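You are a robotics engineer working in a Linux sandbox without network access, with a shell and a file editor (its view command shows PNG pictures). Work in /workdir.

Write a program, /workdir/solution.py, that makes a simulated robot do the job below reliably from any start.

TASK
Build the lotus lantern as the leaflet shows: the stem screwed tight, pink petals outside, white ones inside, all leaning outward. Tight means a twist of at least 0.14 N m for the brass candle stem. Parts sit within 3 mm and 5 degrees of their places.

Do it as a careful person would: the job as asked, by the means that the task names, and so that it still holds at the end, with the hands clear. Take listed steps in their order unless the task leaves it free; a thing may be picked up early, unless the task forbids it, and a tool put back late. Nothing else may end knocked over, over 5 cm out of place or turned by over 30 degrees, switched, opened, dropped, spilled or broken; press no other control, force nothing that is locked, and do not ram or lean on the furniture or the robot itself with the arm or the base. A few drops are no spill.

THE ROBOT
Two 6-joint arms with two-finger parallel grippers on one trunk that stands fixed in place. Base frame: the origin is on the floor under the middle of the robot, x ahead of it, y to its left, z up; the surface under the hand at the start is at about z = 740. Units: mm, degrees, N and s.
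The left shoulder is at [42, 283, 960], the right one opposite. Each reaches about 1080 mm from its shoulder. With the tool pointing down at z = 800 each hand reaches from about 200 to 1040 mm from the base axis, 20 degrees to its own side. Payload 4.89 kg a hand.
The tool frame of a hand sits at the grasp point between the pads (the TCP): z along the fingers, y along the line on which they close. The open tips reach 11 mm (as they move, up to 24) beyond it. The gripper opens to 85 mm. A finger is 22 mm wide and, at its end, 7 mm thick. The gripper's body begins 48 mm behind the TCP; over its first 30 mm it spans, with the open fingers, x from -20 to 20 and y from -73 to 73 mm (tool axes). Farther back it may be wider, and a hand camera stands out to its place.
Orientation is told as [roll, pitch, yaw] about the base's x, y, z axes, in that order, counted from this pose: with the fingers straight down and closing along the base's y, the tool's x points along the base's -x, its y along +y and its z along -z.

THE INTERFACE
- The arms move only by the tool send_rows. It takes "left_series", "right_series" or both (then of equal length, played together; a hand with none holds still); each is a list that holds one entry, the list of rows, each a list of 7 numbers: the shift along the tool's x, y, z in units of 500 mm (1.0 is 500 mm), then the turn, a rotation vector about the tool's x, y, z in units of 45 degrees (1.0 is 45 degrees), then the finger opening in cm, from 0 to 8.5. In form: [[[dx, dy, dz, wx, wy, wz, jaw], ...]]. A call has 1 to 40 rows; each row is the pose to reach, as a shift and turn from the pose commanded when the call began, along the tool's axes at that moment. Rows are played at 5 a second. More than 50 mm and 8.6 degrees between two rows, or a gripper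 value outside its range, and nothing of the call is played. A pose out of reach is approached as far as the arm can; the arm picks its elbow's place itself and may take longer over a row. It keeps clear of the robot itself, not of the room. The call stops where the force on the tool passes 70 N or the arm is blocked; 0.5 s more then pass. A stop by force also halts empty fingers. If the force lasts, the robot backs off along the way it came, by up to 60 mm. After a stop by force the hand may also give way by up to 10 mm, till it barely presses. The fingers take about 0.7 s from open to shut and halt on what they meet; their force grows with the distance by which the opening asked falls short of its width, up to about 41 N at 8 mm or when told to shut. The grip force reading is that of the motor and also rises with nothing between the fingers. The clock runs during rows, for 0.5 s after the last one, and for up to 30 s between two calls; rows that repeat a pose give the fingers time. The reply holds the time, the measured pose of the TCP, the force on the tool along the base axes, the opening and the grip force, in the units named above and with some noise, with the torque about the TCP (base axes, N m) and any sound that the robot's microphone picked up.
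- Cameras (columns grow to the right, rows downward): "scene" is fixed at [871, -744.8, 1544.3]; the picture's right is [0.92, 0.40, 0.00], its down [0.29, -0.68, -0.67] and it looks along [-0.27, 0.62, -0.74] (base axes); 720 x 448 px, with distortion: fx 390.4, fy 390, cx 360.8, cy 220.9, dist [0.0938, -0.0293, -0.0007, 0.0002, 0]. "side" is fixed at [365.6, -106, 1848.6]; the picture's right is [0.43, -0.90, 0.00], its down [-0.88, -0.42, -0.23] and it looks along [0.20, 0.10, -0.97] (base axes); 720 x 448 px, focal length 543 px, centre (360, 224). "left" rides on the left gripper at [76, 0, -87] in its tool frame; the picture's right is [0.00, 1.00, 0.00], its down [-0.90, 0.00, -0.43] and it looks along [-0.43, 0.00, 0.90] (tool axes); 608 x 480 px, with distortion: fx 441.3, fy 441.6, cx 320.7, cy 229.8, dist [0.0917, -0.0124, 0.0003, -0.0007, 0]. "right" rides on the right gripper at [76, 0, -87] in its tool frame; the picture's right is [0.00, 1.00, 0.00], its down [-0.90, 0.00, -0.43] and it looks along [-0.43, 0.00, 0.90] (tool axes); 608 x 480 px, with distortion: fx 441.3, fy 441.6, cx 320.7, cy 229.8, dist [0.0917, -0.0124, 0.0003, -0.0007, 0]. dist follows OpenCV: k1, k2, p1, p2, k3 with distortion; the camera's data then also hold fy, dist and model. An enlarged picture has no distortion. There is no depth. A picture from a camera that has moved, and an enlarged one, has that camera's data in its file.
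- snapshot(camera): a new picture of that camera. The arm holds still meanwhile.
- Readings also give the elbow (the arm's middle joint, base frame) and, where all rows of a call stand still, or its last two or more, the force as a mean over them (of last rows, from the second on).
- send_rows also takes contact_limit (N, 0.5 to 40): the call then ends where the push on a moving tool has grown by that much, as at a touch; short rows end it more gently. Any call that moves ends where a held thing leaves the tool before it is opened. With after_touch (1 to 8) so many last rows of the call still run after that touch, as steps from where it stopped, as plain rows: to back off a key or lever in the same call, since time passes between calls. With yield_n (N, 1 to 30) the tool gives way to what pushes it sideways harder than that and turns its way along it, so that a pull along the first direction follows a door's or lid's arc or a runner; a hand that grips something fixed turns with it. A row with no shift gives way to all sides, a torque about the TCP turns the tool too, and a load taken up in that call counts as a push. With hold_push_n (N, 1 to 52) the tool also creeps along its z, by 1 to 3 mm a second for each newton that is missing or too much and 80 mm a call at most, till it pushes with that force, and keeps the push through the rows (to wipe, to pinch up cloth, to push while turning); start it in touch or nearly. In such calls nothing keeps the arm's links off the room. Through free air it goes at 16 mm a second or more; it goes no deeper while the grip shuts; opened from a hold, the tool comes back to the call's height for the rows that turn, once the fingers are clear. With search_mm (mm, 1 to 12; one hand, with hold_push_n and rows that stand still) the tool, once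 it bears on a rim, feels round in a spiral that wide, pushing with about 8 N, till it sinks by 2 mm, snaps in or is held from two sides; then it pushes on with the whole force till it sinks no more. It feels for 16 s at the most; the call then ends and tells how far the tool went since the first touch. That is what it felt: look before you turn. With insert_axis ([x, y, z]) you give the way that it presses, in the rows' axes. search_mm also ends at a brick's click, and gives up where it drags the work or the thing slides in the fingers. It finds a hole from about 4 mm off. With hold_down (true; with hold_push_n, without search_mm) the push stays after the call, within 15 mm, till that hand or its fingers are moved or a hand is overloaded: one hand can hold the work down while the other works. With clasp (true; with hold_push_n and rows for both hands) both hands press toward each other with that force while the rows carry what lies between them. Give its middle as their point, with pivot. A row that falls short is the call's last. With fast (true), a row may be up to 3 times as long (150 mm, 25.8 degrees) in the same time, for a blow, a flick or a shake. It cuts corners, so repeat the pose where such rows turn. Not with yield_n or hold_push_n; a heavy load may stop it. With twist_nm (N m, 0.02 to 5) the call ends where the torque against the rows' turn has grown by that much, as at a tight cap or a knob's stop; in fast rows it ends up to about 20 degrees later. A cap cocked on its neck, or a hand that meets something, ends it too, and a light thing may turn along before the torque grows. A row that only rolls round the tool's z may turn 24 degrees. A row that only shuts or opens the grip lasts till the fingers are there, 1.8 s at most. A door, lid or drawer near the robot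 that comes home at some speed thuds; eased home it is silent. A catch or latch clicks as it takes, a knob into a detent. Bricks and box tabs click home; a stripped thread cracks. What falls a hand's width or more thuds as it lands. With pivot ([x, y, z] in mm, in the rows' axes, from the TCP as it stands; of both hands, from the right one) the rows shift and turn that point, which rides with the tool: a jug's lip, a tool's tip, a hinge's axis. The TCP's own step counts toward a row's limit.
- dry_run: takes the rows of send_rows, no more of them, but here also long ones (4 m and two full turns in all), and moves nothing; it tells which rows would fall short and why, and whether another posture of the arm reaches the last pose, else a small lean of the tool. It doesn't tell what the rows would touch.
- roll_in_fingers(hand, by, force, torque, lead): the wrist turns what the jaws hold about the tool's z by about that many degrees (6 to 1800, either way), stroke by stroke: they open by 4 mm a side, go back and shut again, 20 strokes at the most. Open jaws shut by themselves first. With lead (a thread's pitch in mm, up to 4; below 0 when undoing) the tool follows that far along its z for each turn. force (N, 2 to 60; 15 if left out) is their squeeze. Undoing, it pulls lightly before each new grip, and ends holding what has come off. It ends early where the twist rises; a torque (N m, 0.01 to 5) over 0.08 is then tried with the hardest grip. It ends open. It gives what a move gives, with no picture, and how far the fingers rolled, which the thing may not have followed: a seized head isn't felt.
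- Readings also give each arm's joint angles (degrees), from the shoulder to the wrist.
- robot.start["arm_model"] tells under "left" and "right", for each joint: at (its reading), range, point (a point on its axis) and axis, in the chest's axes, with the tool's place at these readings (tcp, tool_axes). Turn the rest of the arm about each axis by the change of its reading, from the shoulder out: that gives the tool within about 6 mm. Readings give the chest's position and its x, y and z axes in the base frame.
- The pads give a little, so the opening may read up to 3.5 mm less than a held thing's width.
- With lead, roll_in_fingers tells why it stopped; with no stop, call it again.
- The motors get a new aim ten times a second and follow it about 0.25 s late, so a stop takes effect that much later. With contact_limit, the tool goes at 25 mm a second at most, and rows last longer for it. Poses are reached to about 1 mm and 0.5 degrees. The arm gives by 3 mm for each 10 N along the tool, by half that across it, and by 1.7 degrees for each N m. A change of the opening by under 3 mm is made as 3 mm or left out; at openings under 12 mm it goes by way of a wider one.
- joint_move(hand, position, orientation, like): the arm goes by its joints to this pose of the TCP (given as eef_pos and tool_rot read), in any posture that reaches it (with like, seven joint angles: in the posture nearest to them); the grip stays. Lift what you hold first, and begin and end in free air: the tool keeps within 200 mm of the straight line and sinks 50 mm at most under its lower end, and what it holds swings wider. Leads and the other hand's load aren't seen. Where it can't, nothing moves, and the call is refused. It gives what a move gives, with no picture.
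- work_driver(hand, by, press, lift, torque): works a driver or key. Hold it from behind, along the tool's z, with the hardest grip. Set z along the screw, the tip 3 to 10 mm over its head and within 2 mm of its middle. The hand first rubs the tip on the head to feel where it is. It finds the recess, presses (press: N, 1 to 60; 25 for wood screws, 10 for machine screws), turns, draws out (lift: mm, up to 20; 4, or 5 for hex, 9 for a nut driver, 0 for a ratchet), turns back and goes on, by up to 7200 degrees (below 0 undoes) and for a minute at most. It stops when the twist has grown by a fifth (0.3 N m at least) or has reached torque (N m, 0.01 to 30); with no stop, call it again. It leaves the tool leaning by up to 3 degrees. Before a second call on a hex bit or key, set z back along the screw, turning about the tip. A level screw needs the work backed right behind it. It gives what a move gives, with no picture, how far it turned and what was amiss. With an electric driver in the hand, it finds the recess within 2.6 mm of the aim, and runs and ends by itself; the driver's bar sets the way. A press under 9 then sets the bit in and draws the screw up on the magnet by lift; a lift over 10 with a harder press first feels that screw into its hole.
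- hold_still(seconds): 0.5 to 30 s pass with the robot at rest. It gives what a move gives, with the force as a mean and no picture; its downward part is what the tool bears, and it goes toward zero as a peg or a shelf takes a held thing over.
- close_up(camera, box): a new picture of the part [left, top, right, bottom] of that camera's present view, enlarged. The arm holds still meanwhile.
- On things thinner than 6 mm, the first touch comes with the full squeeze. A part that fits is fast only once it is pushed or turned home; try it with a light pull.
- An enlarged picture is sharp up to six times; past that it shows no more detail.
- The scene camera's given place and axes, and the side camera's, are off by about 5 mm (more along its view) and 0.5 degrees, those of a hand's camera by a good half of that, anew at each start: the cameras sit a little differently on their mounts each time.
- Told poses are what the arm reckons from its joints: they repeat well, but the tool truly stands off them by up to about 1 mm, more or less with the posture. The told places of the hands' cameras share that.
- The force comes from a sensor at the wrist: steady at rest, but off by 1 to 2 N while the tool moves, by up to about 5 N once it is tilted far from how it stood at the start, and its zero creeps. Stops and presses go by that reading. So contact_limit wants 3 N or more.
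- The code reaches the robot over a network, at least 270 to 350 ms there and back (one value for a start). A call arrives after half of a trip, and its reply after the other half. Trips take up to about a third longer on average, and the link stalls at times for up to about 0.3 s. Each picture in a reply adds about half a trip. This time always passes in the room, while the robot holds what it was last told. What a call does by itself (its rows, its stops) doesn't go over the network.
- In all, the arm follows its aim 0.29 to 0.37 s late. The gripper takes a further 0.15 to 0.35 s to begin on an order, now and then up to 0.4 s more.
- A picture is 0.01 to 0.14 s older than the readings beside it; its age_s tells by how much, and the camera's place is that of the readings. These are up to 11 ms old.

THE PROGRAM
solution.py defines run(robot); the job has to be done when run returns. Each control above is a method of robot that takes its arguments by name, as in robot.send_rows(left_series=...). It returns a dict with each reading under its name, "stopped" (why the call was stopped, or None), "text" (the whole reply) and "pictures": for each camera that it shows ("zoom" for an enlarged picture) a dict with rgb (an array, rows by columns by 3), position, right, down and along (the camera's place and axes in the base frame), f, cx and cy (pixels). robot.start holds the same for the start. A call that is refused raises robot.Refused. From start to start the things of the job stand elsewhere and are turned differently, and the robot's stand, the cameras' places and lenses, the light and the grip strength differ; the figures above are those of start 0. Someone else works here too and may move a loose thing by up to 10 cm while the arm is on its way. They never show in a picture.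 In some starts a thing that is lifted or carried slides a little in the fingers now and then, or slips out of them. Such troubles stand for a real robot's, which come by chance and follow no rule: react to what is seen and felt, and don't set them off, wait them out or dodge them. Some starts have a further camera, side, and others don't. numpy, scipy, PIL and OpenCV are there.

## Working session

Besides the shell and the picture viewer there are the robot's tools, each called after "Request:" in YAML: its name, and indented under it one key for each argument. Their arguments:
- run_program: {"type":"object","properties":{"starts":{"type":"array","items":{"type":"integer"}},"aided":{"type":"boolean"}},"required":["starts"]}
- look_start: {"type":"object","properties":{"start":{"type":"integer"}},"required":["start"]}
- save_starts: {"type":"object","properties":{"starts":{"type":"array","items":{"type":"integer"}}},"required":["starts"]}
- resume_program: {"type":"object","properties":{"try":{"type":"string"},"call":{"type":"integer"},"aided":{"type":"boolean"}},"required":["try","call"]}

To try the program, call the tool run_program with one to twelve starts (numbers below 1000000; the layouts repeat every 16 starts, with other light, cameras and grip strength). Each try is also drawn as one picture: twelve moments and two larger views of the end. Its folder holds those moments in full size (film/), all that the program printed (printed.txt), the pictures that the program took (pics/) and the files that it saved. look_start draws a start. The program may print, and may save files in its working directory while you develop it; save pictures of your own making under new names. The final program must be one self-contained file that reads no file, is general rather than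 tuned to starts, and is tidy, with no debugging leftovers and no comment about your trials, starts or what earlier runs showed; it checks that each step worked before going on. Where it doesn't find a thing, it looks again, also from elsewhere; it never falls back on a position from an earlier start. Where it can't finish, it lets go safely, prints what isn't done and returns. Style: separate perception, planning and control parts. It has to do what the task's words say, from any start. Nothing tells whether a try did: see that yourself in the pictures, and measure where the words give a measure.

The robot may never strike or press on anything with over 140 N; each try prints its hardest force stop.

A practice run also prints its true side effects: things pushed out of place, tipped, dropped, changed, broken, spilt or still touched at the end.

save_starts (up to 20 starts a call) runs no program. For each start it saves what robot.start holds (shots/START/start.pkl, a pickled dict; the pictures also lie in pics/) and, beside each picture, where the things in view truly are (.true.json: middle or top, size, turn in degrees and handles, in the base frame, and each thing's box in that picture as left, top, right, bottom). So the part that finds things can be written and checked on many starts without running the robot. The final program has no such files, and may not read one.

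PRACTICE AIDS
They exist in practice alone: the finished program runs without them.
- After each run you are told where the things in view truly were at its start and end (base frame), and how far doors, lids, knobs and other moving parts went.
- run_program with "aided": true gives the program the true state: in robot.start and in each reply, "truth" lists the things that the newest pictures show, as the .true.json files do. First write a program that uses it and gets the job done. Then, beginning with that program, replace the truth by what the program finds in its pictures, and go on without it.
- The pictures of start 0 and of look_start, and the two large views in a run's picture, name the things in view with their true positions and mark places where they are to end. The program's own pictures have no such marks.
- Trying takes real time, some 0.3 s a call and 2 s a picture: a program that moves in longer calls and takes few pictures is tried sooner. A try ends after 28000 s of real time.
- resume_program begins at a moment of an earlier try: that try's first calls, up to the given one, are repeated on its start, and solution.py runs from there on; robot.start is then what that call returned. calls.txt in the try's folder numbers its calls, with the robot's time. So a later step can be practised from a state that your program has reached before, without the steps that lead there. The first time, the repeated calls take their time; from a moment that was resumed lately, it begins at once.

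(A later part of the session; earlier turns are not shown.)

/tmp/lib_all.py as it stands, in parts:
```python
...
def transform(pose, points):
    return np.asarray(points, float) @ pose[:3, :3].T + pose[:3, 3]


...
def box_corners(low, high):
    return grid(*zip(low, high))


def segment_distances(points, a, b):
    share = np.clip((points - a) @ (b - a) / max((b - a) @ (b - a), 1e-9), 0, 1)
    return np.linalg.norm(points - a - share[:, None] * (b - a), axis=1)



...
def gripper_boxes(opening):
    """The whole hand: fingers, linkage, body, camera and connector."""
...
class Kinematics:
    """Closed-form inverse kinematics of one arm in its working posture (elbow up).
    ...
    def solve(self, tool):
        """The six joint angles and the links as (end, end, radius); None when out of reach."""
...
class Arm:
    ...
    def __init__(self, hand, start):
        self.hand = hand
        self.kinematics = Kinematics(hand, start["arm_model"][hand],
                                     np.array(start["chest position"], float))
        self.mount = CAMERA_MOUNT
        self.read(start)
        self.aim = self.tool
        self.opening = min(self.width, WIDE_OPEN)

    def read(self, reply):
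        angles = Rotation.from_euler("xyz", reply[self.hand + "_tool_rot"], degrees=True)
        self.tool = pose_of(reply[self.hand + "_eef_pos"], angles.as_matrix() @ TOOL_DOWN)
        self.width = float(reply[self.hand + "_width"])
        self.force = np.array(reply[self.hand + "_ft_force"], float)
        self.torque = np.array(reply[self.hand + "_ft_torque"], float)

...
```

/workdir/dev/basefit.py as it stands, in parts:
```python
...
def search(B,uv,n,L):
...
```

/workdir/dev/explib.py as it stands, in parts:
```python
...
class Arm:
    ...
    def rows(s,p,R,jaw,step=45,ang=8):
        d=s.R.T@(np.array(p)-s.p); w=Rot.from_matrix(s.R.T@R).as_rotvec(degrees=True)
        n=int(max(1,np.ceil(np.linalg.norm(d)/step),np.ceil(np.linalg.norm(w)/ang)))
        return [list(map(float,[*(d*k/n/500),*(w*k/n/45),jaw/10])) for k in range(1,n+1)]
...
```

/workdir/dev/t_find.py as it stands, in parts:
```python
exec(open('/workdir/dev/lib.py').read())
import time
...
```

Request:
run_program:
  starts: [48,49]
  aided: true

```text
start 48: the program ran to its end; ended at 120 s after 331 calls; force stops 0; side effects: none; picture: runs/016_start48/film.png
truly, at the start (base frame, mm): lantern base middle [703.0, -14.0, 756.0], turned 96.0 degrees; amber glass liner middle [779.0, 142.0, 748.0], turned 57.0 degrees; tall tealight middle [456.0, -327.0, 750.0], turned -15.0 degrees; pink petal middle [661.0, 338.0, 752.0], turned 120.0 degrees; pink petal middle [821.0, 291.0, 742.0], turned -153.0 degrees; pink petal middle [445.0, 22.0, 742.0], turned -72.0 degrees; pink petal middle [466.0, 183.0, 742.0], turned -22.0 degrees; pink petal middle [449.0, 302.0, 742.0], turned 119.0 degrees; pink petal middle [547.0, 342.0, 752.0], turned 118.0 degrees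; white petal middle [537.0, 11.0, 746.0], turned -92.0 degrees; white petal middle [467.0, -433.0, 746.0], turned 84.0 degrees; white petal middle [577.0, -534.0, 746.0], turned 105.0 degrees; white petal middle [767.0, -272.0, 746.0], turned 170.0 degrees; white petal middle [514.0, -105.0, 746.0], turned 7.0 degrees; white petal middle [653.0, -176.0, 746.0], turned 152.0 degrees; brass candle stem middle [451.0, -251.0, 758.0], turned -130.0 degrees
truly, at the end (base frame, mm): lantern base middle [703.0, -14.0, 756.0], turned 96.0 degrees; amber glass liner middle [779.0, 142.0, 748.0], turned 57.0 degrees; tall tealight middle [456.0, -327.0, 750.0], turned -15.0 degrees; pink petal middle [661.0, 338.0, 752.0], turned 120.0 degrees; pink petal middle [821.0, 291.0, 742.0], turned -153.0 degrees; pink petal middle [445.0, 22.0, 742.0], turned -72.0 degrees; pink petal middle [466.0, 183.0, 742.0], turned -22.0 degrees; pink petal middle [449.0, 302.0, 742.0], turned 119.0 degrees; pink petal middle [547.0, 342.0, 752.0], turned 118.0 degrees; white petal middle [537.0, 11.0, 746.0], turned -92.0 degrees; white petal middle [467.0, -433.0, 746.0], turned 84.0 degrees; white petal middle [577.0, -534.0, 746.0], turned 105.0 degrees; white petal middle [767.0, -272.0, 746.0], turned 170.0 degrees; white petal middle [514.0, -105.0, 746.0], turned 7.0 degrees; white petal middle [653.0, -176.0, 746.0], turned 152.0 degrees; brass candle stem middle [451.0, -251.0, 758.0], turned -130.0 degrees

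start 49: the program ran to its end; ended at 112 s after 331 calls; force stops 0; side effects: none; picture: runs/016_start49/film.png
truly, at the start (base frame, mm): lantern base middle [667.0, -20.0, 756.0], turned 39.0 degrees; amber glass liner middle [760.0, 152.0, 748.0], turned -31.0 degrees; tall tealight middle [490.0, 14.0, 750.0], turned 20.0 degrees; pink petal middle [571.0, 356.0, 781.0], turned -90.0 degrees; pink petal middle [459.0, 183.0, 742.0], turned 166.0 degrees; pink petal middle [571.0, 184.0, 781.0], turned -90.0 degrees; pink petal middle [688.0, 420.0, 742.0], turned 54.0 degrees; pink petal middle [468.0, 352.0, 742.0], turned 117.0 degrees; pink petal middle [805.0, 365.0, 742.0], turned -53.0 degrees; white petal middle [666.0, -466.0, 746.0], turned -174.0 degrees; white petal middle [465.0, -248.0, 746.0], turned 162.0 degrees; white petal middle [520.0, -455.0, 746.0], turned 98.0 degrees; white petal middle [451.0, -344.0, 746.0], turned 71.0 degrees; white petal middle [467.0, -49.0, 746.0], turned 90.0 degrees; white petal middle [756.0, -366.0, 746.0], turned -136.0 degrees; brass candle stem middle [487.0, -133.0, 758.0], turned 154.0 degrees
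truly, at the end (base frame, mm): lantern base middle [667.0, -20.0, 756.0], turned 39.0 degrees; amber glass liner middle [760.0, 152.0, 748.0], turned -31.0 degrees; tall tealight middle [490.0, 14.0, 750.0], turned 20.0 degrees; pink petal middle [571.0, 356.0, 781.0], turned -90.0 degrees; pink petal middle [459.0, 183.0, 742.0], turned 166.0 degrees; pink petal middle [571.0, 184.0, 781.0], turned -90.0 degrees; pink petal middle [688.0, 420.0, 742.0], turned 54.0 degrees; pink petal middle [468.0, 352.0, 742.0], turned 117.0 degrees; pink petal middle [805.0, 365.0, 742.0], turned -53.0 degrees; white petal middle [666.0, -466.0, 746.0], turned -174.0 degrees; white petal middle [465.0, -248.0, 746.0], turned 162.0 degrees; white petal middle [520.0, -455.0, 746.0], turned 98.0 degrees; white petal middle [451.0, -344.0, 746.0], turned 71.0 degrees; white petal middle [467.0, -49.0, 746.0], turned 90.0 degrees; white petal middle [756.0, -366.0, 746.0], turned -136.0 degrees; brass candle stem middle [487.0, -133.0, 758.0], turned 154.0 degrees
```

```bash
cd /workdir; cat > /tmp/t1.py <<'E'
exec(open('/workdir/dev/lib.py').read())
import re,collections
D=[];C=collections.Counter()
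for f in glob.glob('runs/016*/dry.pkl'):
    out,st=pickle.load(open(f,'rb')); K=Kinematics('right',st['arm_model']['right'],np.array(st['chest position']))
    for g,r in out:
        C[re.sub(r'[-\d.]+','#',r['text'])[:260]]+=1; D.append((g,r['text'],K.solve(g)))
for k,v in C.most_common(8): print(v,k)
print(K.shoulder,K.shoulder_offset,K.wrist_offset,K.upper,K.fore,K.wrist_length,K.tool_length,K.limits.T)
pickle.dump(D,open('/tmp/D.pkl','wb'))
print([t for g,t,s in D if 'short' in t][:2])
E
python3 /tmp/t1.py
```

```text
637 every row is in reach
20 right hand would fall short: row # (row #: the arm would meet the robot's body; short by # mm and # degrees; no clear posture reaches the last pose from here; it does with the tool turned by [#, #, #] degrees about the base axes)
2 right hand would fall short: row # (row #: the arm would meet the robot's body; short by # mm and # degrees; another posture of the arm reaches the last pose)
1 right hand would fall short: row # (row #: the arm would meet the other arm; short by # mm and # degrees; no clear posture reaches the last pose from here; it does with the tool turned by [#, #, #] degrees about the base axes)
[  59.9 -420.2  960.1] 138.00698603560343 134.03886162522159 424.98640396296616 391.9274794776905 100.0245 242.08552 [[-170.  -95.    2.  -66. -170. -175.]
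 [ 170.  112.  164.  273.  170.  175.]]
["right hand would fall short: row 4 (row 4: the arm would meet the robot's body; short by 13.0 mm and 6.0 degrees; no clear posture reaches the last pose from here; it does with the tool turned by [5.0, 14.0, -3.0] degrees about the base axes)", "right hand would fall short: row 4 (row 4: the arm would meet the robot's body; short by 72.0 mm and 4.0 degrees; no clear posture reaches the last pose from here; it does with the tool turned by [-3.0, 14.0, -4.0] degrees about the base axes)"]
```

```bash
cd /workdir; cat > /tmp/t1.py <<'E'
exec(open('/workdir/dev/lib.py').read())
import re
D=pickle.load(open('/tmp/D.pkl','rb')); rows=[]
for g,t,(j,L) in D:
    S=np.array([60,-420.,960])
    pts=np.concatenate([np.linspace(a,b,6) for a,b,r in L[2:]]); rad=np.repeat([r for a,b,r in L[2:]],6)
    d_up=(segment_distances(pts,*L[0][:2])-rad).min()
    d_base=(segment_distances(pts,S,S-[0,0,200])-rad).min()
    d_base2=(segment_distances(pts,S*[1,-1,1],S*[1,-1,1]-[0,0,200])-rad).min()
    H=transform(g,np.concatenate([box_corners(*b) for b in gripper_boxes(60)]))
    m=re.search(r'short by ([\d.]+)',t)
    rows.append((float(m.group(1)) if m and 'body' in t else 0,d_up,d_base,segment_distances(H,S,S-[0,0,200]).min(),H[:,0].min(),(pts[:,0]-rad).min(),j[2],np.hypot(*(L[3][1][:2]-S[:2])),*g[:3,3]))
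R=np.array(rows); bad=R[:,0]>0
print(R[bad][np.argsort(R[bad][:,1])].round())
print('ok'); print(R[~bad][np.argsort(R[~bad][:,1])][:12].round())
E
python3 /tmp/t1.py
```

```text
[[  16.   66.   88.  196.  243.   71.  161.  271.  340. -529.  758.]
 [   9.   67.   88.  221.  274.  113.  161.  250.  401. -451.  854.]
 [  10.   68.   90.  194.  203.  104.  161.  257.  278. -247.  801.]
 [  20.   69.   88.  164.  222.   44.  161.  197.  356. -364.  896.]
 [  10.   70.   91.  169.  219.  103.  160.  242.  295. -337.  817.]
 [  21.   73.   94.  223.  183.   58.  160.  208.  364. -239.  992.]
 [  61.   78.   86.  245.  269.   73.  160.  261.  434. -600.  793.]
 [  13.   78.   94.  225.  226.  105.  160.  275.  357. -300.  771.]
 [  42.   85.  126.  134.  161.    8.  155.  156.  315. -495.  927.]
 [  16.   93.   89.  250.  250.  142.  157.  257.  405. -155.  769.]
 [  19.  103.  122.  155.  195.   34.  156.  221.  289. -480.  868.]
 [  23.  110.  144.  137.  187.   20.  153.  179.  280. -390.  918.]
 [  30.  120.  140.  133.  160.   21.  153.  190.  240. -516.  916.]
 [  72.  122.  142.  157.  106.    7.  153.  172.  241. -595.  942.]
 [  21.  122.  146.  233.   82.  -11.  152.  326.  258. -172.  796.]
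 [  21.  140.  151.  243.   58.  -28.  151.  316.  240.  -71.  803.]
 [  42.  156.  182.  184.  147.   11.  147.  178.  286. -548.  984.]
 [  61.  158.  209.  148.  177.   39.  143.  301.  266. -488.  892.]
 [   8.  158.  206.  152.  205.  141.  143.  288.  267. -350.  902.]
 [   6.  172.  224.  160.  202.   57.  140.  214.  284. -365.  982.]
 [  19.  183.  225.  160.  155.   46.  137.  240.  254. -476.  980.]
 [   9.  272.  335.  441.   68.   -5.  123.  500.  247.   87.  777.]]
ok
[[   0.   77.   99.  228.  248.   94.  159.  212.  413. -481.  986.]
 [   0.   79.  102.  209.  176.  106.  159.  270.  285. -229.  801.]
 [   0.   81.  104.  176.  221.   88.  159.  216.  336. -435.  946.]
 [   0.   81.  104.  209.  152.   46.  158.  244.  261. -182.  873.]
 [   0.   82.  105.  162.  188.  101.  158.  286.  249. -560.  753.]
 [   0.   82.  105.  250.  177.   96.  158.  261.  248.  -73.  902.]
 [   0.   83.  104.  182.  201.   41.  158.  186.  332. -367.  930.]
 [   0.   84.  104.  157.  184.   47.  158.  234.  275. -518.  841.]
 [   0.   84.  107.  255.  275.   67.  158.  260.  463. -556.  934.]
 [   0.   84.  102.  252.  173.   75.  159.  275.  295.  -92.  815.]
 [   0.   86.  109.  207.  265.  141.  158.  284.  342. -469.  788.]
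 [   0.   87.  109.  210.  168.   53.  158.  282.  321. -260.  857.]]
```

```bash
cd /workdir; cat > /tmp/t1.py <<'E'
exec(open('/workdir/dev/lib.py').read())
import re
D=pickle.load(open('/tmp/D.pkl','rb')); rows=[]
for g,t,(j,L) in D:
    pts=np.concatenate([np.linspace(a,b,6) for a,b,r in L[2:]]); rad=np.repeat([r for a,b,r in L[2:]],6)
    H=transform(g,np.concatenate([box_corners(*b) for b in gripper_boxes(60)]))
    m=re.search(r'short by ([\d.]+)',t)
    rows.append((float(m.group(1)) if m and 'body' in t else 0,j[2],(pts[:,0]-rad).min(),H[:,0].min(),segment_distances(H,*L[1][:2]).min(),segment_distances(H,*L[0][:2]).min(),segment_distances(pts[-6:],*L[1][:2]).min(),j[3],j[4],*g[:3,3]))
R=np.array(rows); bad=R[:,0]>0
rule=(R[:,1]>156)|(R[:,2]<40)|(R[:,3]<100)
print(rule[~bad].mean()); print(R[bad&~rule].round())
o=R[~bad&~rule]
for k in (4,5,6): print(o[np.argsort(o[:,k])][:4].round())
E
python3 /tmp/t1.py
```

```text
0.050156739811912224
[[   6.  140.   57.  202.  138.   85.  165.   79.   75.  284. -365.  982.]
 [  19.  137.   46.  155.  123.   80.  167.   77.   84.  254. -476.  980.]
 [   8.  143.  141.  205.  134.   74.  165.   84.   77.  267. -350.  902.]]
[[   0.   97.  123.  207.   39.  411.  137.  103.  135.  348.   52.  940.]
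 [   0.  136.  201.  313.   39.  325.  139.  150.  134.  420. -259.  832.]
 [   0.  125.   66.  158.   42.  359.  140.  138.  133.  306.  -40.  862.]
 [   0.  132.  171.  288.   42.  342.  140.  143.  133.  437. -219.  984.]]
[[   0.  147.   49.  206.  156.   76.  161.   69.   54.  298. -269.  968.]
 [   0.  148.   76.  221.  159.   83.  161.   91.   55.  358. -370.  929.]
 [   0.  143.   83.  216.  146.   86.  165.   87.   77.  291. -409.  934.]
 [   0.  142.   85.  178.  145.   92.  164.   83.   73.  249. -266.  972.]]
[[   0.  127.  253.  332.   73.  365.  133.  150.  139.  466. -247.  777.]
 [   0.  152.  171.  264.   77.  232.  134.  158.  139.  343. -425.  831.]
 [   0.  105.  163.  259.   71.  439.  134.  131.  138.  422.   33.  902.]
 [   0.  120.  377.  397.   44.  344.  136.  113.  137.  463. -546.  931.]]
```

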